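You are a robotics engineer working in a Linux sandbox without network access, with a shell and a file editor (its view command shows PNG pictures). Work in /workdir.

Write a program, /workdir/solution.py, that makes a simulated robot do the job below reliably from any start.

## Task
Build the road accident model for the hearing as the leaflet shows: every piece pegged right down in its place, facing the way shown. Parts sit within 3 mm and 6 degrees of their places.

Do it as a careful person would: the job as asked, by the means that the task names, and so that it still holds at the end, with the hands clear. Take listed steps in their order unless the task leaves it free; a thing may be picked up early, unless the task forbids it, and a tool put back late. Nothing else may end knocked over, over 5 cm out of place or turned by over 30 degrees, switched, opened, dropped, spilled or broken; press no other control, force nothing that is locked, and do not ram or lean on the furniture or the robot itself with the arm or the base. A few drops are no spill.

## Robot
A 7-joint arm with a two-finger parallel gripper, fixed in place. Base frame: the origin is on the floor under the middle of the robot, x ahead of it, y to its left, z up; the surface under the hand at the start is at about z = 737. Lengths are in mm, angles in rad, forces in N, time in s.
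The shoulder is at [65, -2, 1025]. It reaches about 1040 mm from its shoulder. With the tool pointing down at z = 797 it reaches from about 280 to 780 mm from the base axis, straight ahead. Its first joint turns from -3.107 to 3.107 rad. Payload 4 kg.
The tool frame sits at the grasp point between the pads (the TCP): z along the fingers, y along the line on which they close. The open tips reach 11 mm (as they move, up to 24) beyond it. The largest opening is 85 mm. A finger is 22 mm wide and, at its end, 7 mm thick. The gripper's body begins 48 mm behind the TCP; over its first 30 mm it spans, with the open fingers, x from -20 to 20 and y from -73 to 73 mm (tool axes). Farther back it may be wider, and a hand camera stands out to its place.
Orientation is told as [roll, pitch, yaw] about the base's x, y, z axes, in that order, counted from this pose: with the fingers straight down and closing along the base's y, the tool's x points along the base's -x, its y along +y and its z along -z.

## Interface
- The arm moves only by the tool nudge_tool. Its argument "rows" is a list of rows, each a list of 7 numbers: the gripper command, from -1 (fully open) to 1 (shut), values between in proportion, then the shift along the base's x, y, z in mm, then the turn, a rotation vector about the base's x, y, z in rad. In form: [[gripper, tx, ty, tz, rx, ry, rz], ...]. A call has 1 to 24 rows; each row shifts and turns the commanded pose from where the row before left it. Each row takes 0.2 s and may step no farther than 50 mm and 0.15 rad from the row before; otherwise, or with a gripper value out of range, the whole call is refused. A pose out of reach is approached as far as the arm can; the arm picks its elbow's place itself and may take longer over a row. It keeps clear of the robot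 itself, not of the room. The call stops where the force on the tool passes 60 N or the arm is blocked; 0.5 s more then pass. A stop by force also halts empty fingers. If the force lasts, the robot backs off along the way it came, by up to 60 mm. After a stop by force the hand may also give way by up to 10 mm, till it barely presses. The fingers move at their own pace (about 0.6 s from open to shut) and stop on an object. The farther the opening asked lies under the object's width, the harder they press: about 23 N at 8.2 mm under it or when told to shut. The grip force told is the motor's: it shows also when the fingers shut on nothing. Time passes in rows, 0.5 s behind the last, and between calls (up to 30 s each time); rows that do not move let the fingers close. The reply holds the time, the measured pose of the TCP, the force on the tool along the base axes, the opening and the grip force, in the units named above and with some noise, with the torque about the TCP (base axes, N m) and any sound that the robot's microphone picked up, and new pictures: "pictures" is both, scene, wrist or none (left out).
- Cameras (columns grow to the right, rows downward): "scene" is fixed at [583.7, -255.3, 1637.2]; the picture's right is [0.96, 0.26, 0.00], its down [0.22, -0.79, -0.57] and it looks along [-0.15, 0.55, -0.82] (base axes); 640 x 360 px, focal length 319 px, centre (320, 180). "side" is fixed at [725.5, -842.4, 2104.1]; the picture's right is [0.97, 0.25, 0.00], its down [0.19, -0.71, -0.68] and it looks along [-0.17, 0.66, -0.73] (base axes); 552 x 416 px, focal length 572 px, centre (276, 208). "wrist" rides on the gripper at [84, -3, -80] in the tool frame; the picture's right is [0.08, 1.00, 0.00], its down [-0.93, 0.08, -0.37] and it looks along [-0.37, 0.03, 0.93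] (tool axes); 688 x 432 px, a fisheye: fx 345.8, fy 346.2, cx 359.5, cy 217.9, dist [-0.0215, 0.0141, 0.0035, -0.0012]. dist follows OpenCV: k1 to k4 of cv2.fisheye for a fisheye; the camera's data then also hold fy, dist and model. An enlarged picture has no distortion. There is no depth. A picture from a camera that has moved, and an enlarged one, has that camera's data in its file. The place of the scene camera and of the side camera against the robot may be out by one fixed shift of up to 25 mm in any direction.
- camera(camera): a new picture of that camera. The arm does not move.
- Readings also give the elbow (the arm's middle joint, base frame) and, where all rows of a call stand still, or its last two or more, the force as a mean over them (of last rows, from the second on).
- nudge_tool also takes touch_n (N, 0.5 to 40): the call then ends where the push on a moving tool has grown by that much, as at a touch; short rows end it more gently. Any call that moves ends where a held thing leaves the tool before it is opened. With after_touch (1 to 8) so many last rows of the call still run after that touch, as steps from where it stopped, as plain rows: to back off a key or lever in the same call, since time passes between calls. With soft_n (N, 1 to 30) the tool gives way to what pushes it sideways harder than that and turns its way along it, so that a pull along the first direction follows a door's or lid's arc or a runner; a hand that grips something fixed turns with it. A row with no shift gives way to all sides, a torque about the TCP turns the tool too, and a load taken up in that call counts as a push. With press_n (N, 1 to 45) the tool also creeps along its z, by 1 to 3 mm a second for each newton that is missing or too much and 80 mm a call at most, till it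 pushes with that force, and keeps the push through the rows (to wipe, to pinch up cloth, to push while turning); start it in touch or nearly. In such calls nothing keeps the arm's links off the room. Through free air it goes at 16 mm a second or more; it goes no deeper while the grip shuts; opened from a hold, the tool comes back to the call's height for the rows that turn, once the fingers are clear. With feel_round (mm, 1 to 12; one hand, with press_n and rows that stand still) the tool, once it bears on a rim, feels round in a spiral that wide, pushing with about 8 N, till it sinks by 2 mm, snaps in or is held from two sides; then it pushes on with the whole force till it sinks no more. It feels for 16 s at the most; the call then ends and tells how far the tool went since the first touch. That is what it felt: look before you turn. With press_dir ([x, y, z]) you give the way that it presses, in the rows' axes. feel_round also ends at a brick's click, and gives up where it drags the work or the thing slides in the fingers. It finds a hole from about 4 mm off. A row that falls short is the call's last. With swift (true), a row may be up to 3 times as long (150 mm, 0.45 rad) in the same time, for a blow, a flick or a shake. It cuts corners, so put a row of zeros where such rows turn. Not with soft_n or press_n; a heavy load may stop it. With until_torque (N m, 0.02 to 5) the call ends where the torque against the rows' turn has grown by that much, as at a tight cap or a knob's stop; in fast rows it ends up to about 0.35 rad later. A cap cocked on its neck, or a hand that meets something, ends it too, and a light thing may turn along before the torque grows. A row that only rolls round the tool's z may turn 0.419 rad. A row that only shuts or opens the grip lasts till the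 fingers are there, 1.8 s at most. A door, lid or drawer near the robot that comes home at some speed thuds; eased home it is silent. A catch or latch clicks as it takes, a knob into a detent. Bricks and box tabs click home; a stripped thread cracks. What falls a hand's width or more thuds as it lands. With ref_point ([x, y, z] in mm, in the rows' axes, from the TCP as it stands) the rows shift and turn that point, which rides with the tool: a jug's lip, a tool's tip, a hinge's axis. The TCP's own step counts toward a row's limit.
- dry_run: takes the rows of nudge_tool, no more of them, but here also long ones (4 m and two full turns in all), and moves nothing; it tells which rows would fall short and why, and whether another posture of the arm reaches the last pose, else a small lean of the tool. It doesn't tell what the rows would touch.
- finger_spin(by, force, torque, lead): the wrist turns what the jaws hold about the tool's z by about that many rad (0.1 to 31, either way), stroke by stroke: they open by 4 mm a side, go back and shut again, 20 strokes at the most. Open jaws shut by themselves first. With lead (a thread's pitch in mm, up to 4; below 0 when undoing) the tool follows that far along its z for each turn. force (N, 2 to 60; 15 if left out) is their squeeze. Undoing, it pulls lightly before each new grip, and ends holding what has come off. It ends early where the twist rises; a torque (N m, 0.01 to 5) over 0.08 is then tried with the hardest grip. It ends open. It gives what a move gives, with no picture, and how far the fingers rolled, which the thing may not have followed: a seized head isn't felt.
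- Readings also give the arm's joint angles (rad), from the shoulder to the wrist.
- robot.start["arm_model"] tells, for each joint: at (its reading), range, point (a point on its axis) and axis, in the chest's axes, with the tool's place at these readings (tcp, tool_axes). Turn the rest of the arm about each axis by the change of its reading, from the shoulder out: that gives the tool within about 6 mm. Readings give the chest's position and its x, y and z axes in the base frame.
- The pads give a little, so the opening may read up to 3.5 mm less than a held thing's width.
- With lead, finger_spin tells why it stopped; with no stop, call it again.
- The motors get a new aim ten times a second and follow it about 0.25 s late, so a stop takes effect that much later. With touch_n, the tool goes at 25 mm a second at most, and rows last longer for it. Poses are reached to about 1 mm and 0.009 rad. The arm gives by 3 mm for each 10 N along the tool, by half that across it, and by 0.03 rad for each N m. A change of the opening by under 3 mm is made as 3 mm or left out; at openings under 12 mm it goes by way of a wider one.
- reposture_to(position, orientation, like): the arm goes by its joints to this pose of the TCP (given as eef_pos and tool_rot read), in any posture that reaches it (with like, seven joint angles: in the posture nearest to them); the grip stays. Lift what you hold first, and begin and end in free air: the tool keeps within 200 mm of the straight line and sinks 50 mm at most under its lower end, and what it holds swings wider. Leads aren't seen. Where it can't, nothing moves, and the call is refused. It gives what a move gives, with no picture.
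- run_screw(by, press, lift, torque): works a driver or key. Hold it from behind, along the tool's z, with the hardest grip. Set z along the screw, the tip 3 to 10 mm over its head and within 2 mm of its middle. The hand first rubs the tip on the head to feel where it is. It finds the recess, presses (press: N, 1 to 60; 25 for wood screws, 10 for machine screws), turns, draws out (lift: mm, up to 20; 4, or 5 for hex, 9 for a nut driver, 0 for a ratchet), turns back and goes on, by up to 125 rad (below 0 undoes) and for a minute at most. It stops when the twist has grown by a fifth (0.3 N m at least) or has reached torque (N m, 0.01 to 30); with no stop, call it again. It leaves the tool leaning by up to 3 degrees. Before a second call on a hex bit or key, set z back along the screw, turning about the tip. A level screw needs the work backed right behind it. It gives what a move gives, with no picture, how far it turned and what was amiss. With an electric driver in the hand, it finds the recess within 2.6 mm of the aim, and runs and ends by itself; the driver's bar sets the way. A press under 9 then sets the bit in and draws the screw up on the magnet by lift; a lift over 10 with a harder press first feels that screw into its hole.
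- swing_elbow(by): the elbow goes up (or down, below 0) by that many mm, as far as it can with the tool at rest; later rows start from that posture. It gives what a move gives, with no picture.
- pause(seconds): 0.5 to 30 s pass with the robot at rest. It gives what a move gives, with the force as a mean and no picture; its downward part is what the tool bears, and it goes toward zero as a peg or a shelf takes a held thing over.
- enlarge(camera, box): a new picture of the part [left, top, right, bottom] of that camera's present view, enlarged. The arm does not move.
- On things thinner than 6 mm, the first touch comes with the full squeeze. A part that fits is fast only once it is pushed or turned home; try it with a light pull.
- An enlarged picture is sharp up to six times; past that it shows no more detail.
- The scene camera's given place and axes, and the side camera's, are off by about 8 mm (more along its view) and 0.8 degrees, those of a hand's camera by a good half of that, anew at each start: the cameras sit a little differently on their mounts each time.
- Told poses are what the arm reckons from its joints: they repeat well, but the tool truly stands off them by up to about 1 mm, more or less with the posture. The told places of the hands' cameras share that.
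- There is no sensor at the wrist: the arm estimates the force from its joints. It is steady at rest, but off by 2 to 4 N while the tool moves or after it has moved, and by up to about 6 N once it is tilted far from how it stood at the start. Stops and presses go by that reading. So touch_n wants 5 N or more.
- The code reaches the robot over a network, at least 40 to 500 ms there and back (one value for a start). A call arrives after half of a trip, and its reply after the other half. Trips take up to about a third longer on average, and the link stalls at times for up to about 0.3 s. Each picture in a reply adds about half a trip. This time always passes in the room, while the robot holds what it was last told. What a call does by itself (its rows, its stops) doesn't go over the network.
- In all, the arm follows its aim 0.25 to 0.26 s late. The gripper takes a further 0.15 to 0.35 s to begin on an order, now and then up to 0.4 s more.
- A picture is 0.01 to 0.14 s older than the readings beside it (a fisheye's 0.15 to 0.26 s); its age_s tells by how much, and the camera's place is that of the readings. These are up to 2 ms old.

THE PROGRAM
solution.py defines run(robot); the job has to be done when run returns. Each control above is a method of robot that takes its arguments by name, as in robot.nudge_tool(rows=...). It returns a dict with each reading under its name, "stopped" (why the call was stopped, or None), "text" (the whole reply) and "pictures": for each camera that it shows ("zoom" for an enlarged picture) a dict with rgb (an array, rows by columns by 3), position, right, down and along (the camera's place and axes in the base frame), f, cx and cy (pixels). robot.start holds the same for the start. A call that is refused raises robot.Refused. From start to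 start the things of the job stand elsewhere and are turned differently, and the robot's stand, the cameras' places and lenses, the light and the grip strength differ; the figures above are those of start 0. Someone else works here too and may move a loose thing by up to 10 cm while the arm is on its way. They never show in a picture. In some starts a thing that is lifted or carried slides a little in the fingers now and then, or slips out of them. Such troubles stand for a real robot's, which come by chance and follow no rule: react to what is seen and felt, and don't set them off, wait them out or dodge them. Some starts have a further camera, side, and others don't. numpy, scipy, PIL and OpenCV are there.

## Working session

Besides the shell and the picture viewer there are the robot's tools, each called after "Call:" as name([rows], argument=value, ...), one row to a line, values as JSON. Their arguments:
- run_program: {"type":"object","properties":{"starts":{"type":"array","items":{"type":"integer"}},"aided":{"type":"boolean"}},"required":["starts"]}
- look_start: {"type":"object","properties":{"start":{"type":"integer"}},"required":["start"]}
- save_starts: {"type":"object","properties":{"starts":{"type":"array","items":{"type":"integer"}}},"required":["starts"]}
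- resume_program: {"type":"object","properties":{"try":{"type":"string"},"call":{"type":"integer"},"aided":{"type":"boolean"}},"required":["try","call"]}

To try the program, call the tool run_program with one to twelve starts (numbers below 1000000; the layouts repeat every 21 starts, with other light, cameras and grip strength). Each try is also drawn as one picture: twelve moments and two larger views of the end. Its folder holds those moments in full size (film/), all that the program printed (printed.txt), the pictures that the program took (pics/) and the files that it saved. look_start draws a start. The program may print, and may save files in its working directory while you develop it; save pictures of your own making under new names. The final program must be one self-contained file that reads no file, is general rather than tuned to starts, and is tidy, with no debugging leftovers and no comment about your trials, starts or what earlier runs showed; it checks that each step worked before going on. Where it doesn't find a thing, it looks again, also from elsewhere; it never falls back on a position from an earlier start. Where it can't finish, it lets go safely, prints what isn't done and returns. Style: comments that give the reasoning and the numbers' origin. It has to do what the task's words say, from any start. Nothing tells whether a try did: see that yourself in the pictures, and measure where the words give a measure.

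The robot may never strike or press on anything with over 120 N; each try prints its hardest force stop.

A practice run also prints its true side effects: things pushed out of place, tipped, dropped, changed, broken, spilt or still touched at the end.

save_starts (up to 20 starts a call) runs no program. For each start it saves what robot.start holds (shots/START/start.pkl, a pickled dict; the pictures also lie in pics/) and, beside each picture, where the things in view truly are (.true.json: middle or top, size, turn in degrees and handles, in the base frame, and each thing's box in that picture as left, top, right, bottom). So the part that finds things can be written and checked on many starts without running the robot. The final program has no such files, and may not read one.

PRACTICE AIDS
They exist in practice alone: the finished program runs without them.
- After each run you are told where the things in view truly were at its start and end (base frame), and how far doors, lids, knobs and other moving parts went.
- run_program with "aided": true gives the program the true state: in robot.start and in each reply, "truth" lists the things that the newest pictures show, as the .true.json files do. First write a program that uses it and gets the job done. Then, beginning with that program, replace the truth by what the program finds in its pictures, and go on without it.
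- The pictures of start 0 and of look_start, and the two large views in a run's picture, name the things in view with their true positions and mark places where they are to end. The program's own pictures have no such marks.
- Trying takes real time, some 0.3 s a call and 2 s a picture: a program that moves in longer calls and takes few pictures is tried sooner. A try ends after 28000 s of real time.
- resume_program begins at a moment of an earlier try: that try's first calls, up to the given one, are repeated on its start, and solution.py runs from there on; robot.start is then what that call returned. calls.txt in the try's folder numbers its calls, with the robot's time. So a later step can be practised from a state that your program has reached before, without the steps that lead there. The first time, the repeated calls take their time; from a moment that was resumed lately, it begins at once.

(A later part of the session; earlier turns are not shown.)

View /workdir/m.png

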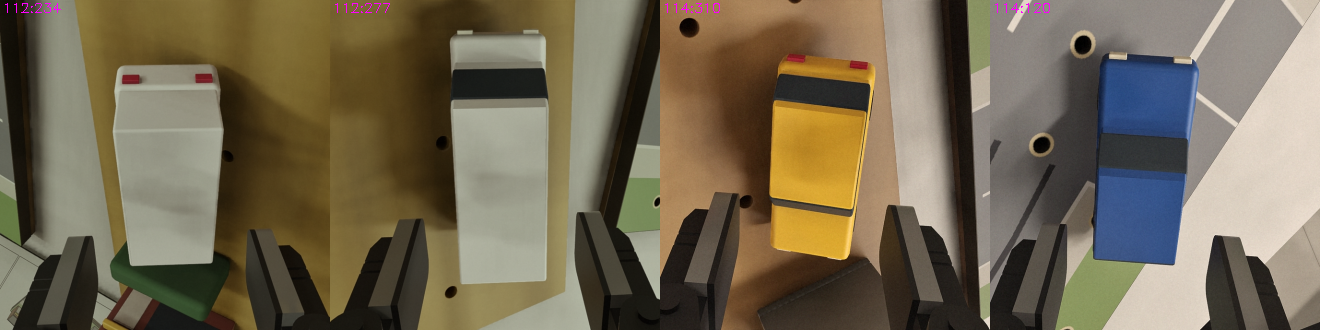

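```bash
cd /workdir && ls && wc -l src/* && cat build.sh && cat src/90_job.py
```

```text
b1.py
b2.py
build.sh
cat.py
chk.py
col.py
cs.py
data.pkl
dim.py
dim2.py
dv.py
ed.py
fit_car.pkl
fit_hedge.pkl
fit_house.pkl
fit_lamp.pkl
fit_light.pkl
fit_shelter.pkl
fit_shop.pkl
fit_tree.pkl
fit_van.pkl
gt.pkl
leafall.py
lib.py
m.png
m2.png
m_011_start19.png
m_011_start2.png
m_011_start6.png
m_011_start9.png
mc.txt
mkdata.py
mon.txt
mont.py
old
p.py
pics
pm.py
resume.txt
rp.py
rp.txt
runs
sh.py
shots
sol012.py
sol016.py
solution.py
src
start0
t1.py
t10.py
t11.py
t12.py
t13.py
t14.py
t15.py
t16.py
t17.py
t18.py
t19.py
t2.py
t20.py
t21.py
t22.py
t23.py
t24.py
t25.py
t3.py
t4.py
t5.py
t6.py
t7.py
t8.py
t9.py
tc.py
tr.py
tt.py
tv.py
   110 src/10_geom.py
   168 src/20_arm.py
   158 src/30_view.py
    78 src/40_board.py
    94 src/50_solids.py
   170 src/55_kit.py
   270 src/60_see.py
   320 src/70_work.py
   290 src/80_plan.py
   230 src/90_job.py
    64 src/dev0.py
    64 src/dev1.py
    20 src/dev2.py
    17 src/dev3.py
    10 src/dev4.py
    13 src/dev5.py
    18 src/dev6.py
    20 src/rec.py
    21 src/stress.py
    26 src/stress2.py
    59 src/trace.py
  2220 total
#!/bin/sh
# build.sh [extra dev files]
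cat src/[0-9]*.py > lib.py; cat lib.py "$@" > solution.py
# ---------------------------------------------------------------- the job


class Builder:
    """Takes the pieces to their places one by one, checking each step."""

    def __init__(self, robot):
        self.arm = Arm(robot)
        self.camera = HandCamera(robot, self.arm)
        self.workplace = Workplace(robot, self.arm, self.camera)
        self.held = None  # the pose, in the tool's axes, of the piece in the hand
        self.width = FULL_OPENING - PLAY
        self.squarely = True  # whether it was taken squarely out of holes, so that it cannot have turned in the grip
        self.surveyed = True  # whether the last survey is still to be trusted

    def check_grip(self):
        """The pads give, so the opening may read up to 3.5 mm under the piece's width."""
        if not max(self.width - 4.5, 2) < self.arm.opening < self.width + 4.5:
            raise Trouble("it is not between the pads")

    def look_in_hand(self, piece, place=None, knocked=False):
        """Measures, in one picture, how the piece sits in the fingers and, round a place on it, the board."""
        workplace = self.workplace
        self.check_grip()
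        piece.pose = self.arm.pose @ self.held
        around = piece.middle if place is None else carry(workplace.board.pose @ place, on_level(70 * circle(8)))
        view = self.camera.close_up(np.vstack([piece.surroundings(8), around]))
        self.held = follow_in_hand(piece.shape, self.held, workplace.sights([view], piece)[0], knocked)
        piece.pose = view.tool @ self.held
        if place is not None:
            workplace.measure_board([view])

    def check_place(self, piece, views):
        if views and not self.workplace.confirm(piece, views):
            raise Trouble("it is not where it was seen")

    def pick(self, piece, plan):
        """Takes a piece, looking at it from high up and again from close by."""
        arm = self.arm
        grasp = inv(piece.pose) @ plan.hand
        arm.opening_asked = FULL_OPENING
        self.check_place(piece, self.camera.look_at(piece.surroundings(20), 230, [arm.roll(plan.hand)], 0.35))
        arm.opening_asked = min(plan.opening, FULL_OPENING)
        arm.travel(arm.raised(backed_off(piece.pose @ grasp), CLEAR_LEVEL))
        arm.creep(backed_off(piece.pose @ grasp))
        self.check_place(piece, [self.camera.close_up(piece.surroundings(10))])
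        piece.bad_grasps.append(inv(plan.held))  # until it has proved good
        arm.creep(piece.pose @ grasp)
        arm.grip(0)
        self.held, self.width = plan.held, plan.width
        askew = norm(turn_of(grasp @ plan.held)) > DEG
        self.squarely = not askew and not piece.rests_tried
        piece.rests_tried.append(piece.pose)
        if not askew:
            self.held = shifted(plan.held, (inv(arm.pose) @ piece.pose - plan.held)[:3, 3] * [1, 0, 1])
        self.lift(piece)
        piece.bad_grasps.pop()

    def lift(self, piece):
        """Draws pegs out along their own line, and anything else straight up.

        A piece weighs about 1 N and the reading errs by up to 4 N, so 7.5 N more mean that a board comes along."""
        arm = self.arm
        start, before = arm.pose, arm.force[2]
        along = (start @ self.held)[:3, 2]
        for height in (HOVER / 2, HOVER):
            arm.go(shifted(start, height * (along if along[2] > 0.9 else UP)), pace=4)
            self.check_grip()
            if before - arm.force[2] > 7.5:
                arm.move(start, pace=2, touch_n=20)
                self.let_go()
                arm.rise(CLEAR_LEVEL)
                raise (Stuck if len(piece.bad_grasps) > 1 else Trouble)("it sticks fast and lifts its board")

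    def shove(self, piece, start, end):
        """Pushes a piece along with the shut fingers; it weighs under 2 N, so 8 N mean that it has run into something."""
        self.arm.rise(CLEAR_LEVEL)
        self.arm.grip(0)
        self.arm.travel(self.arm.raised(start, CLEAR_LEVEL))
        self.arm.creep(start)
        self.arm.move(end, pace=5, touch_n=8)
        self.arm.move(shifted(self.arm.pose, 4 * unit((start - end)[:3, 3])), pace=5)
        piece.pose = shifted(piece.pose, (self.arm.pose - start)[:3, 3])
        self.arm.rise(CLEAR_LEVEL)
        self.arm.opening_asked = FULL_OPENING
        self.workplace.examine(piece)

    def carry_over(self, piece, pose):
        """Carries the piece to above a pose."""
        arm = self.arm
        goal = shifted(pose, HOVER * UP) @ inv(self.held)
        level = Planner(self.workplace, piece).travel_level(arm.pose, goal, self.held, self.width)
        arm.rise(level)
        arm.travel(arm.raised(goal, level), pace=30)
        piece.pose = arm.pose @ self.held

    def carry_to_board(self, piece, place):
        """Carries the piece to above a place on the junction board, following the board if that has been moved."""
        board = self.workplace.board
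        expected = board.pose @ place
        self.carry_over(piece, expected)
        view = self.camera.close_up(carry(expected, on_level(150 * circle(8))))
        if not self.workplace.measure_board([view], wide=True):
            piece.lose()
            self.camera.lowest = CLEAR_LEVEL + 2 * piece.shape.radius
            self.workplace.find_board()
        if norm((board.pose @ place - expected)[:3, 3]) > 5 or piece.pose is None:
            self.carry_over(piece, board.pose @ place)

    def press_home(self, piece, place, knocked):
        """Aims the piece by sight and lowers it till it bears; tells whether its pegs went into the holes."""
        arm, board = self.arm, self.workplace.board
        for height in (HOVER, PEG_LENGTH + 5):
            arm.creep(shifted(board.pose @ place, height * UP) @ inv(self.held))
            self.look_in_hand(piece, place, knocked and height == HOVER)
        miss = (board.pose @ place - piece.pose)[:3, 3]
        arm.move(shifted(arm.pose, miss * [1, 1, 0]))
        # The arm gives by 3 mm for each 10 N and the piece's height is seen to about 3 mm, so the aim lies deeper.
        seated = arm.pose[2, 3] + miss[2]
        arm.move(shifted(arm.pose, (miss[2] - 7) * UP), pace=2.5, touch_n=8)
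        if arm.pose[2, 3] > seated + 2.5:
            arm.send([np.zeros(6)] * 3, press_n=12, feel_round=3, press_dir=[0, 0, -1])
        self.look_in_hand(piece, place, knocked=abs(arm.pose[2, 3] - seated) > 4.5)
        # Beside their holes the pegs would hold the piece up by their whole length.
        return carry(inv(board.pose @ place) @ piece.pose, piece.kind.pegs)[:, 2].max() < 0.45 * PEG_LENGTH

    def peg_in(self, piece, stop):
        """Carries the piece to its holes and presses it home."""
        workplace = self.workplace
        place = inv(workplace.board.pose) @ stop.release
        self.carry_to_board(piece, place)
        for attempt in range(4):
            if self.press_home(piece, place, attempt > 0 or not self.squarely):
                break
            self.arm.go(shifted(self.arm.pose, 14 * UP), pace=4)
        else:
            piece.bad_grasps.append(inv(self.held))
            # Let go here it might fall off the table, so it is taken to where it has room to fall over.
            for spot in Planner(workplace, piece).free_spots()[:1]:
                self.carry_over(piece, frame(piece.pose[:3, :3], spot[:3, 3]))
            raise Trouble("its pegs do not go in")
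        self.let_go()
        piece.pose = workplace.board.pose @ place
        view = self.camera.close_up(piece.surroundings(45))
        workplace.measure_board([view])
        if not workplace.confirm(piece, [view]) or not piece.sits_at(workplace.board.pose @ place):
            workplace.examine(piece)

    def lay_down(self, piece, stop):
        """Lowers the piece till it touches, and lets it settle."""
        self.carry_over(piece, stop.release)
        self.look_in_hand(piece, knocked=True)
        self.arm.creep(shifted(stop.release, 10 * UP) @ inv(self.held))
        self.arm.move(shifted(self.arm.pose, -11 * UP), pace=2, touch_n=6)
        self.let_go()
        piece.pose = stop.rest
        self.workplace.examine(piece)
        if piece.pose is None or abs(piece.pose[2, 2] - stop.rest[2, 2]) > 0.3:
            piece.bad_releases.append(stop.release[2, :3])

    def let_go(self):
        self.held, self.camera.lowest = None, CLEAR_LEVEL
        self.arm.grip(self.width + PLAY)
        self.arm.move(backed_off(self.arm.pose), pace=8, rest=1)

    def recover(self, piece):
        """After trouble: sets down what the hand still holds, withdraws, and forgets what may no longer be true."""
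        slipped = False
        if self.held is not None:
            self.arm.grip(0)
            slipped = self.arm.opening < 3
            if not slipped:
                self.arm.move(shifted(self.arm.pose, (TABLE_LEVEL - self.arm.pose[2, 3]) * UP), pace=20, touch_n=7)
            piece.pose = self.arm.pose @ self.held
            self.let_go()
        piece.lose()
        self.arm.move(self.arm.raised(self.arm.pose, CLEAR_LEVEL), pace=15)
        self.arm.opening_asked = FULL_OPENING
        self.surveyed &= slipped

    def bring(self, piece):
        """Works on one piece till it is seen in its place; a fallen one may need several grasps."""
        workplace = self.workplace
        for _ in range(16):
            try:
                if not self.surveyed:
                    workplace.survey()
                    self.surveyed = True
                workplace.find_all()
                piece.placed = workplace.is_home(piece)
                if piece.placed:
                    return
                if piece.pose is None:
                    raise Stuck("it was not found")
                planner = Planner(workplace, piece)
                plan = planner.plan_pick()
                if plan is None:
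                    self.shove(piece, *planner.plan_shove())
                else:
                    self.pick(piece, plan)
                    (self.peg_in if plan.stop.pegged else self.lay_down)(piece, plan.stop)
            except Trouble as trouble:
                print(f"{piece.name}: {trouble}")
                if self.held is not None or not isinstance(trouble, Stuck):
                    self.recover(piece)
                if isinstance(trouble, Stuck):
                    return

    def build(self):
        """A piece that was left over gets further tries, as its neighbours have gone by then."""
        pieces = self.workplace.pieces
        self.workplace.survey()
        for _ in range(3):
            for piece in pieces:
                if not piece.placed:
                    piece.missing = False
                    self.bring(piece)
            self.workplace.inspect()
            if all(piece.placed for piece in pieces):
                return


def run(robot):
    builder = Builder(robot)
    try:
        builder.build()
    except Trouble as trouble:
        print(f"Stopped: {trouble}.")
    left = [piece.name for piece in builder.workplace.pieces if not piece.placed]
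    print(f"Not in place: {', '.join(left)}." if left else "The model is built.")
```

```bash
cd /workdir && cat src/10_geom.py src/20_arm.py
```

```text
import collections
import functools
import itertools
import operator

import cv2
import numpy as np
from scipy.optimize import least_squares
from scipy.spatial import ConvexHull
from scipy.spatial.transform import Rotation

# ---------------------------------------------------------------- geometry
# A pose is a 4 x 4 matrix; lengths are in mm and angles in rad.

UP = np.array([0.0, 0.0, 1.0])
DEG = np.pi / 180
inv = np.linalg.inv
norm = np.linalg.norm
first = operator.itemgetter(0)


class Trouble(Exception):
    """A step did not work; the text says which."""


class Stuck(Trouble):
    """Trying the same again would be of no use."""


def frame(rotation=None, position=(0, 0, 0)):
    pose = np.eye(4)
    if rotation is not None:
        pose[:3, :3] = rotation
    pose[:3, 3] = position
    return pose


def turn(vector):
    return cv2.Rodrigues(np.asarray(vector, float))[0]


def turn_of(pose):
    return Rotation.from_matrix(pose[:3, :3]).as_rotvec()


def flat(x, y, z=0.0, yaw=0.0):
    return frame(turn(UP * yaw), (x, y, z))


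def yaw_of(poses):
    """The turn about z that is left when any lean is taken out."""
    return np.arctan2(poses[..., 1, 0] - poses[..., 0, 1], poses[..., 0, 0] + poses[..., 1, 1])


def shifted(pose, by):
    return frame(pose[:3, :3], pose[:3, 3] + by)


def nudged(pose, step):
    """The pose shifted by step[:3] and turned by step[3:], in its own axes."""
    return pose @ frame(turn(step[3:]), step[:3])


def carry(pose, points):
    return np.asarray(points, float) @ pose[:3, :3].T + pose[:3, 3]


def carry_each(poses, points):
    poses = np.float32(poses)
    return np.float32(points) @ poses[:, :3, :3].transpose(0, 2, 1) + poses[:, None, :3, 3]


def alike(poses, other):
    """Whether poses lie within 20 mm and 15 degrees of another."""
    trace = np.sum(poses[..., :3, :3] * other[:3, :3], (-1, -2))
    return (norm(poses[..., :3, 3] - other[:3, 3], axis=-1) < 20) & (trace > 1 + 2 * np.cos(15 * DEG))


def dot(a, b):
    return np.sum(a * b, -1)


def on_level(points, z=0.0):
    points = np.asarray(points, float)
    return np.concatenate([points, np.full(points.shape[:-1] + (1,), z)], -1)


def unit(vectors):
    return vectors / (norm(vectors, axis=-1, keepdims=True) + 1e-12)


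def wrap(angle):
    return (angle + np.pi) % (2 * np.pi) - np.pi


def swing(start, end):
    """Rotation vector of the shortest turn from one direction to another."""
    axis = np.cross(start, end)
    return unit(axis) * np.arctan2(norm(axis), start @ end)


def circle(count):
    angles = np.arange(count) * 2 * np.pi / count
    return np.c_[np.cos(angles), np.sin(angles)]


def corners(low, high):
    return np.array(list(itertools.product(*zip(low, high))), float)


# ---------------------------------------------------------------- the arm

FINGERS_DOWN = np.diag([-1.0, 1.0, -1.0])
FULL_OPENING = 85.0
TABLE_LEVEL = 737.0  # from the task, good to 10 mm; the true level is measured
CLEAR_LEVEL = TABLE_LEVEL + 175  # with the TCP here, the fingers pass over a street lamp on its board


def tool_axes(heading, lean=(0, 0, 0)):
    """Fingers down, turned to a heading, then leant by a rotation vector."""
    return turn(lean) @ turn(UP * heading) @ FINGERS_DOWN


def backed_off(poses, distance=40.0):
    return poses @ frame(None, -UP * distance)


def heading_of(poses):
    return yaw_of(poses[..., :3, :3] @ FINGERS_DOWN)


class Arm:
    """Moves the tool and knows which poses are comfortable to reach."""

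    def __init__(self, robot):
        self.robot = robot
        self.reading = robot.start
        self.opening_asked = FULL_OPENING
        self.fell_short = False
        model = robot.start["arm_model"]
        joints = np.array(model["point"])
        chest = frame(np.array(robot.start["chest axes"]).T, robot.start["chest position"])
        self.shoulder = carry(chest, [*joints[0, :2], joints[1, 2]])
        self.upper_arm = norm(joints[3] - joints[1])
        self.forearm = norm(joints[5] - joints[3])
        self.hand_length = norm(np.array(model["tcp"]) - joints[5])

    @property
    def pose(self):
        axes = Rotation.from_euler("xyz", self.reading["tool_rot"]).as_matrix()
        return frame(axes @ FINGERS_DOWN, self.reading["eef_pos"])

    @property
    def force(self):
        return np.array(self.reading["contact_force"], float)

    @property
    def opening(self):
        return self.reading["opening"]

    def wrist(self, poses):
        return poses[..., :3, 3] - self.hand_length * poses[..., :3, 2]

    def bearing(self, points):
        return np.arctan2(points[..., 1] - self.shoulder[1], points[..., 0] - self.shoulder[0])

    def roll(self, poses):
        """The hand's turn against the arm's plane; the last joint's stops lie near +-pi."""
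        return wrap(heading_of(poses) - self.bearing(self.wrist(poses)) + np.pi)

    def strain(self, poses):
        """0 for an easy pose, rising towards the joints' limits, infinite beyond them."""
        wrist = self.wrist(poses) - self.shoulder
        span = norm(wrist, axis=-1)
        slack = self.upper_arm + self.forearm - span
        # With the elbow up, the forearm dips below the shoulder-wrist line by the law of cosines.
        cosine = (span ** 2 + self.forearm ** 2 - self.upper_arm ** 2) / (2 * span * self.forearm)
        slope = (np.arcsin(wrist[..., 2] / span) - np.arccos(np.clip(cosine, -1, 1)))[..., None]
        outward, hand = unit(wrist * [1, 1, 0]), poses[..., :3, 2]
        bend = np.arccos(np.clip(dot(outward * np.cos(slope) + UP * np.sin(slope), hand), -1, 1))
        droop = dot(outward * np.sin(slope) - UP * np.cos(slope), hand)
        # Each term reaches 1 a little short of a limit: elbow straight, elbow folded, the wrist's stop at 2.04,
        # wrist straight (it would flip over there), and the last joint's stop at 3.05.
        near = np.array([(36 - slack) / 30, (320 - span) / 50, (bend - 1.75) / 0.2, (0.35 - droop) / 0.2,
                         (abs(self.roll(poses)) - 2.4) / 0.5])
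        return np.where(near.max(0) < 1, np.sum(np.maximum(near, 0) ** 2, 0), np.inf)

    def raised(self, pose, level):
        """The pose lifted to a level, drawn in and set more upright as far as the reach demands."""
        place = np.r_[pose[:2, 3], max(level, pose[2, 3])]
        inward = unit((self.shoulder - self.wrist(pose)) * [1, 1, 0])
        options = np.array([frame(tool_axes(heading_of(pose), share * swing(-UP, pose[:3, 2])), place + inward * draw)
                            for share in (1, 0.7, 0.3, 0) for draw in range(0, 90, 6)])
        return options[np.isfinite(self.strain(options)).argmax()]

    def send(self, steps, **options):
        """Runs rows of shift and turn; tells why they were stopped, if they were."""
        grip = float(np.clip(1 - 2 * self.opening_asked / FULL_OPENING, -1, 1))
        rows = [[grip] + [float(value) for value in step] for step in steps]
        for begin in range(0, len(rows), 24):
            self.reading = self.robot.nudge_tool(rows=rows[begin:begin + 24], **options)
            if self.reading["stopped"]:
                break
        return self.reading["stopped"]

    def way(self, start, goal, pace):
        """Poses a row apart on a straight way, whose turn goes round the side that the last joint allows."""
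        ends = np.array([start, goal])
        lean, end_lean = (swing(-UP, pose[:3, 2]) for pose in ends)
        spin = (np.diff(self.roll(ends)) + wrap(np.diff(self.bearing(self.wrist(ends)))))[0]
        # The arm aims at whole millimetres, so shifts by whole millimetres end nearest to the goal.
        shift = np.round(goal[:3, 3] - start[:3, 3])
        # Turns slow down with the pace; 40 mm and 0.14 rad lie just inside a row's limits.
        angle = abs(spin) + norm(end_lean - lean)
        count = int(max(norm(shift) / pace, angle / min(0.14, 0.02 + pace / 250))) + 1
        return np.array([frame(tool_axes(heading_of(start) + spin * t, lean + (end_lean - lean) * t),
                               start[:3, 3] + shift * t) for t in np.linspace(0, 1, count + 1)])

    def move(self, goal, pace=40.0, rest=0, **options):
        """Goes towards a pose at `pace` mm a row, then stands still for `rest` rows."""
        way = self.way(self.pose, goal, pace)
        steps = [np.r_[(after - before)[:3, 3], turn_of(after @ inv(before))] for before, after in zip(way, way[1:])]
        return self.send(steps + [np.zeros(6)] * rest, **options)

    def go(self, goal, pace=40.0, rest=0, **options):
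        """A move through free air, which has to arrive."""
        for _ in range(3):
            stopped = self.move(goal, pace, rest, **options)
            miss = inv(goal) @ self.pose
            if stopped:
                raise Trouble(stopped)
            if norm(miss[:3, 3]) < 4 and norm(turn_of(miss)) < 0.03:
                return
        self.fell_short = True
        raise Trouble("the arm fell short of its goal")

    def creep(self, goal):
        """A slow move near things, which any touch ends; 15 N is well above the force reading's error."""
        self.go(goal, pace=20, rest=1, touch_n=15)

    def rise(self, level):
        if self.pose[2, 3] < level - 4:
            self.go(self.raised(self.pose, level), pace=25)

    def travel(self, goal, pace=40.0):
        """A long move high above the table; two still rows let the arm's lag and a picture's age pass.

        The arm picks its elbow's place itself and may let it sink, so a low elbow is raised afterwards."""
        sweep = self.bearing(goal[:3, 3]) - self.bearing(self.pose[:3, 3])
        if abs(sweep) > 1.8:  # the straight way would pass too near the robot itself
            self.go(flat(*self.shoulder, -sweep / 2) @ flat(*-self.shoulder) @ goal, pace)
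        self.go(goal, pace, rest=2)
        if self.reading["elbow"][2] < self.shoulder[2] + 80 and abs(self.reading["joint angles"][2]) > 0.5:
            self.reading = self.robot.swing_elbow(by=300)
            self.go(goal, pace, rest=2)

    def untangle(self):
        """Brings the arm back to the posture that `strain` assumes, if it fell short or its wrist has flipped."""
        joints = self.reading["joint angles"]
        if self.fell_short or abs(joints[4]) > 2.2 or joints[5] < 0:
            self.fell_short = False
            # The tool strays by up to 200 mm on such a move, so it is made high up and near the robot.
            bearing = float(self.bearing(self.pose[:3, 3]))
            place = carry(flat(*self.shoulder, bearing), (430, 0, 30))
            self.move(frame(tool_axes(heading_of(self.pose)), place), pace=25)
            try:
                self.reading = self.robot.reposture_to(
                    position=place.tolist(), orientation=[0, 0, wrap(bearing - np.pi)],
                    like=[bearing, 0.3, 0, 1.5, 0, 1.3, 0])
            except self.robot.Refused as refusal:
                raise Trouble(str(refusal)) from refusal

    def grip(self, opening):
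        """Five rows cover the gripper's delay and, with the call's end, its stroke."""
        self.opening_asked = min(opening, FULL_OPENING)
        self.send([np.zeros(6)] * 5)
```

```bash
cd /workdir && cat src/30_view.py src/40_board.py src/50_solids.py
```

```text
# ---------------------------------------------------------------- pictures


def shade_of(rgb):
    """Logarithms make an edge's strength independent of the light; the offset damps grain in the dark."""
    return np.log(np.float32(rgb) + 25)


def tones_of(shade):
    """A colour's place on the colour wheel (grey in the middle, pure colours at radius 1) and its brightness."""
    wheel = np.exp(shade - shade.max(-1, keepdims=True)) @ np.float32(circle(3))
    return np.concatenate([wheel, shade.mean(-1, keepdims=True)], -1)


class View:
    """One picture with its camera's pose and lens."""

    def __init__(self, picture, correction=None):
        self.rgb = np.asarray(picture["rgb"], np.float32)
        axes = np.array([picture[key] for key in ("right", "down", "along")], float).T
        self.told = frame(Rotation.from_matrix(axes).as_matrix(), picture["position"])
        self.pose = self.told if correction is None else self.told @ correction
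        self.focal = np.array([picture["f"], picture.get("fy", picture["f"])], float)
        # The told centre counts from a pixel's corner, array indices from its middle.
        self.centre = np.array([picture["cx"], picture["cy"]], float) - 0.5
        self.fisheye = np.asarray(picture["dist"], float) if picture.get("model") == "fisheye" else None
        self.size = np.array(self.rgb.shape[1::-1])
        # Until the colours are balanced on the board, the picture's bright part counts as white.
        self.gain = np.float32(190 / np.maximum(np.percentile(self.rgb[::4, ::4], 90, (0, 1)), 10))
        self.tool = None
        self.opening = FULL_OPENING
        self.explained = np.zeros(self.rgb.shape[:2], np.uint8)

    @property
    def eye(self):
        return self.pose[:3, 3]

    def lens(self, local):
        if self.fisheye is None:
            return self.centre + self.focal * local[..., :2] / np.maximum(local[..., 2:], 1e-3)
        off_axis = norm(local[..., :2], axis=-1, keepdims=True) + 1e-9
        angle = np.arctan2(off_axis, local[..., 2:])
        bent = angle * np.polyval([*self.fisheye[::-1], 1], np.minimum(angle, 1.3) ** 2)
        return self.centre + self.focal * local[..., :2] * bent / off_axis

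    def project(self, points):
        return self.lens((points - self.eye) @ self.pose[:3, :3])

    def covers(self, pixels, margin=0):
        return np.all((pixels >= margin) & (pixels <= self.size - 1 - margin), -1)

    def sample(self, pixels, image=None):
        """Colours at a two-dimensional array of pixel places."""
        image = self.rgb if image is None else image
        return cv2.remap(image, pixels.astype(np.float32), None, cv2.INTER_LINEAR, borderMode=cv2.BORDER_REPLICATE)

    def scale(self, point):
        """Pixels for each mm at a point."""
        return self.focal[0] / norm(point - self.eye)

    def ignore_edges_of(self, thing):
        """Keeps a known thing's edges from passing for those of another."""
        shape = thing.shape
        marks = shape.outline(carry(inv(thing.pose), self.eye))
        reach = (shape.tangents * shape.lengths[:, None] / 2)[marks]
        ends = self.project(carry(thing.pose, np.stack([shape.marks[marks] - reach, shape.marks[marks] + reach], 1)))
        cv2.polylines(self.explained, np.int32(ends[self.covers(ends).all(1)].round()), False, 1, 5)

    def shade(self):
        return cv2.GaussianBlur(shade_of(self.rgb * self.gain), (0, 0), 0.9)

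    def tones(self):
        return tones_of(self.shade)

    def edge_distances(self):
        """For each of eight directions: how many pixels it is to the nearest edge that runs that way."""
        slopes = np.array([cv2.Sobel(self.shade, cv2.CV_32F, *way) / 8 for way in ((1, 0), (0, 1))])
        steepest = norm(slopes, axis=0).argmax(-1)[None, ..., None]
        right, down = np.take_along_axis(slopes, steepest, -1)[..., 0]
        edges = cv2.Canny(np.int16(1e4 * right), np.int16(1e4 * down), 120, 240, L2gradient=True) > 0
        edges &= self.explained == 0
        runs = np.arctan2(down, right) * 8 / np.pi + 4
        return np.float16([cv2.distanceTransform(np.uint8(~edges | (abs((runs - k + 4) % 8 - 4) > 0.95)),
                                                 cv2.DIST_L2, 3).clip(0, 200) for k in range(8)])


class HandCamera:
    """Takes pictures from the wrist, with the mounting error taken out once it is known."""

    def __init__(self, robot, arm):
        self.robot, self.arm = robot, arm
        self.wide = View(robot.start["pictures"]["wrist"])
        self.mounts = [inv(arm.pose) @ self.wide.told]
        self.correction = np.eye(4)
        self.gain = None
        self.lowest = CLEAR_LEVEL

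    @property
    def told_mount(self):
        """The tool's angles are told more coarsely than the camera's, hence the mean over pictures."""
        mean = np.mean(self.mounts, 0)
        return frame(Rotation.from_matrix(mean[:3, :3]).as_matrix(), mean[:3, 3])

    @property
    def mount(self):
        return self.told_mount @ self.correction

    def develop(self, picture):
        view = View(picture, self.correction)
        self.mounts.append(inv(self.arm.pose) @ view.told)
        view.tool = view.told @ inv(self.told_mount)
        view.opening = self.arm.opening
        if self.gain is not None:
            view.gain = self.gain
        return view

    def close_up(self, points):
        """An enlarged, undistorted picture round these points; beyond six times nothing is gained."""
        pixels = self.wide.lens(carry(inv(self.arm.pose @ self.mount), points))
        pixels = np.clip(pixels, 0, self.wide.size)
        low, high = pixels.min(0), pixels.max(0)
        half = np.minimum(np.maximum((high - low) / 2, self.wide.size[0] / 12), self.wide.size / 2)
        middle = np.clip((low + high) / 2, half, self.wide.size - half)
        box = [int(round(value)) for value in (*(middle - half), *(middle + half))]
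        return self.develop(self.robot.enlarge(camera="wrist", box=box)["pictures"]["zoom"])

    def pose_to_see(self, point, distance, roll, slant):
        """A comfortable pose that looks at a point from one side, as nearly `slant` off the vertical as it can.

        The point comes a little above the picture's middle, since the fingers fill its lower part."""
        mount = self.mount
        sight = mount[:3, :3] @ unit(np.array([0, -0.12, 1]))
        heading = self.arm.bearing(point) - np.pi + roll
        options = []
        for pitch, side in itertools.product(np.arange(-0.6, 0.9, 0.1), (0, -0.25, 0.25, -0.5, 0.5)):
            axes = tool_axes(heading) @ turn([side, pitch - slant - np.arcsin(sight[0]), 0])
            pose = frame(axes, point - axes @ (distance * sight + mount[:3, 3]))
            pose[2, 3] = max(pose[2, 3], self.lowest)
            options.append((self.arm.strain(pose) + 4 * np.hypot(pitch, side), pose))
        cost, pose = min(options, key=first)
        return pose if cost < np.inf else None

    def look_at(self, points, distance, rolls=(-2.2, 0, 2.2), slant=0.5):
        """Pictures of these points from as many of the given sides as the arm reaches."""
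        self.arm.rise(self.lowest)
        views = []
        for roll in sorted(rolls, reverse=bool(self.arm.roll(self.arm.pose) > 0)):
            pose = self.pose_to_see(points.mean(0), distance, roll, slant)
            if pose is not None:
                self.arm.untangle()
                self.arm.travel(pose)
                views.append(self.close_up(points))
        return views


# ---------------------------------------------------------------- the junction board
# Board axes as in the leaflet's view from above: x to the right, y up the page,
# the origin in the middle of the top face. The holes were measured from close pictures.

BOARD_HALF = np.array([190.0, 135.0])
PEG_BOARD_HALF = np.array([85.0, 150.0])
BOARD_THICKNESS = 18.0
PEG_LENGTH = 10.0
PEG_PAIR = np.array([[-20.0, 0, 0], [20.0, 0, 0]])
ONE_PEG = np.zeros((1, 3))

# The leaflet's steps 2 to 7 in their order: the piece, the middle of its pegs and its facing in degrees.
LEAFLET = [
    ("blue car", 24, 36, -72), ("red car", -15, -44, 10),
    ("yellow car", 135, 12, 180), ("van", -130, 16, 180),
    ("hedge", -76, 100, 90), ("shop", 146, 105, 0), ("house", -145, 102, 0),
    ("traffic light", -52, 55, 0), ("traffic light", 83, 55, 0),
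    ("street lamp", -54, -92, 180), ("bus shelter", -135, -114, 180),
    ("tree", 108, -114, 0), ("tree", 168, -114, 0),
]
SINGLE_PEGGED = ("traffic light", "street lamp", "tree")
# Pairs of holes that the leaflet leaves empty.
SPARE_PLACES = [(135, -46, 0), (-130, -46, 0), (-17, 104, 90)]
HOLES = np.vstack(
    [carry(flat(x, y, 0, facing * DEG), ONE_PEG if name in SINGLE_PEGGED else PEG_PAIR)
     for name, x, y, facing in LEAFLET + [("", *place) for place in SPARE_PLACES]])


def centre_hole(view, grey, plane, place):
    """Fits a circle to the step from a hole's black (3.1 mm in radius) to its pale rim."""
    rays, radii = circle(32), np.arange(1.0, 5.3, 0.1)
    design = np.c_[rays, np.ones(32)]
    each = np.arange(32)
    for _ in range(3):
        pixels = view.project(carry(plane, on_level(place + rays[:, None] * radii[:, None])))
        if not view.covers(pixels).all():
            return None
        profile = view.sample(pixels, grey)
        dark, pale = np.median(profile[:, 0]), np.median(profile.max(1))
        level = (dark + pale) / 2
        after = np.maximum((profile > level).argmax(1), 1)
        low, high = profile[each, after - 1], profile[each, after]
        rim = radii[after - 1] + 0.1 * np.clip((level - low) / (high - low + 1e-6), 0, 1)
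        fit = np.linalg.lstsq(design, rim, rcond=None)[0]
        place = place + fit[:2]
    is_hole = np.std(design @ fit - rim) < 0.2 and 2.3 < fit[2] < 3.9 and pale > 1.5 * dark + 10
    return place if is_hole else None


def sight_holes(view, board):
    """The picture, the numbers of the holes that it shows, and their pixels."""
    grey = view.rgb.mean(-1)
    found = [centre_hole(view, grey, board, hole[:2]) for hole in HOLES]
    numbers = [number for number, place in enumerate(found) if place is not None]
    return view, numbers, view.project(carry(board, on_level(np.reshape([found[k] for k in numbers], (-1, 2)))))


def solve_mount(sightings, board):
    """The hand camera's mounting error and the board's pose that explain all sightings of the holes."""
    def misfit(values):
        correction, pose = nudged(np.eye(4), values[:6]), nudged(board, values[6:])
        gaps = [(view.lens(carry(inv(view.told @ correction) @ pose, HOLES[numbers])) - pixels).ravel()
                / view.scale(board[:3, 3]) for view, numbers, pixels in sightings]
        # Holes count to 0.5 mm (the arm's own error); the mount is told to about 5 mm and 0.5 degrees.
        return np.r_[np.concatenate(gaps) / 0.5, values[:3] / 5, values[3:6] / 0.01, values[9:11] / 0.001]

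    result = least_squares(misfit, np.zeros(12), x_scale=np.tile([1, 1, 1, 0.003, 0.003, 0.003], 2))
    return nudged(np.eye(4), result.x[:6]), nudged(board, result.x[6:]), 0.5 * np.std(result.fun[:-8])


def white_balance(views, board):
    """Gains that make the main road mid grey."""
    road = carry(board, [(x, y, 0) for x in range(-180, 181, 10) for y in (-65, -25, -5, 35)])
    pixels = [view.project(road[None]) for view in views]
    colours = [view.sample(places)[view.covers(places)] for view, places in zip(views, pixels)]
    return np.float32(128 / np.median(np.vstack(colours), 0))


# ---------------------------------------------------------------- solid models


class Solid:
    """A convex part: its faces as planes, and its edges with the two faces that meet there."""

    def __init__(self, points, colour=None, smooth=False):
        hull = ConvexHull(points)
        self.colour = colour
        self.points = hull.points[hull.vertices]
        self.volume = hull.volume
        self.planes = hull.equations[np.unique(hull.equations.round(4) + 0.0, axis=0, return_index=True)[1]]
        face, side = np.nonzero(hull.neighbors > np.arange(len(hull.neighbors))[:, None])
        normals = np.stack([hull.equations[face, :3], hull.equations[hull.neighbors[face, side], :3]], 1)
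        ends = hull.points[np.stack([hull.simplices[face, (side + k) % 3] for k in (1, 2)], 1)]
        flatness = dot(normals[:, 0], normals[:, 1])
        real = flatness < 0.9999
        self.edges, self.edge_normals = ends[real], normals[real]
        # Faces that meet at over 40 degrees make a true edge; flatter ones only model a curve.
        self.sharp = (flatness[real] < np.cos(40 * DEG)) & (not smooth)


def block(x, y, z, colour=None, radius=0.0):
    """A box over these ranges (one number stands for +- that), with its edges rounded."""
    low, high = np.array([sorted((-span, span) if np.isscalar(span) else span) for span in (x, y, z)]).T
    if not radius:
        return Solid(corners(low, high), colour)
    # A ball of 26 points, widened by 4 % so that its flats and its corners err alike.
    ball = 1.04 * radius * unit(np.array([way for way in itertools.product((-1, 0, 1), repeat=3) if any(way)]))
    points = (corners(low + radius, high - radius)[:, None] + ball).reshape(-1, 3)
    return Solid(np.clip(points, low, high), colour, smooth=True)


def turned(profile, colour=None, sides=16, smooth=False):
    """A body round the z axis from (radius, z) pairs."""
    return Solid(np.vstack([on_level(radius * circle(sides), z) for radius, z in profile]), colour, smooth)


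def prism(outline, y, colour):
    """An outline in x and z, drawn out over a range of y."""
    return Solid([(x, side, z) for x, z in outline for side in y], colour)


class Shape:
    """A thing made of convex parts, in its own axes."""

    def __init__(self, parts, spacing=2.0):
        self.parts = parts
        self.colours = [part.colour for part in parts]
        self.planes = np.vstack([part.planes for part in parts]).astype(np.float32)
        self.firsts = np.cumsum([0] + [len(part.planes) for part in parts[:-1]])
        points = np.vstack([part.points for part in parts])
        self.hull = points[ConvexHull(points).vertices]
        self.box = corners(points.min(0), points.max(0))
        self.middle = self.box.mean(0)
        self.radius = norm(points - self.middle, axis=1).max()
        # Marks are spread along all edges; each stands for a length of its edge.
        edges = np.vstack([part.edges for part in parts])
        lengths = norm(edges[:, 1] - edges[:, 0], axis=1)
        counts = np.ceil(lengths / spacing).astype(int)
        which = np.repeat(np.arange(len(edges)), counts)
        along = np.concatenate([(np.arange(count) + 0.5) / count for count in counts])[:, None]
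        self.marks = edges[which, 0] * (1 - along) + edges[which, 1] * along
        self.tangents = unit(edges[which, 1] - edges[which, 0])
        self.lengths = (lengths / counts)[which]
        self.normals = np.vstack([part.edge_normals for part in parts])[which]
        self.sharp = np.concatenate([part.sharp for part in parts])[which]
        self.aspects = {}

    def hit(self, eye, rays, grown=0.0):
        """How far each ray from the eye goes to the shape (infinite for a miss), and which part it meets."""
        slope = self.planes[:, :3] @ np.float32(rays.T)
        slope[slope == 0] = 1e-9
        reach = np.float32(grown - self.planes[:, :3] @ eye - self.planes[:, 3])[:, None] / slope
        enter = np.maximum.reduceat(np.where(slope < 0, reach, -np.inf), self.firsts)
        leave = np.minimum.reduceat(np.where(slope > 0, reach, np.inf), self.firsts)
        enter[(enter > leave) | (enter < 0)] = np.inf
        return enter.min(0), enter.argmin(0)

    def hides(self, eye, points, grown=0.0):
        return self.hit(eye, unit(points - eye), grown)[0] < norm(points - eye, axis=1)

    def gap(self, points):
        """A lower bound on each point's distance from the shape; below 0 inside it."""
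        beyond = self.planes[:, :3] @ np.float32(points.T) + self.planes[:, 3:]
        return np.maximum.reduceat(beyond, self.firsts).min(0)

    def outline(self, eye):
        """The numbers of the marks that lie on edges seen from the eye."""
        facing = np.einsum("nkd,nd->nk", self.normals, eye - self.marks) > 0
        marks = np.nonzero((facing[:, 0] != facing[:, 1]) | (self.sharp & facing[:, 0]))[0]
        return marks[~self.hides(eye, self.marks[marks], -0.05)]
```

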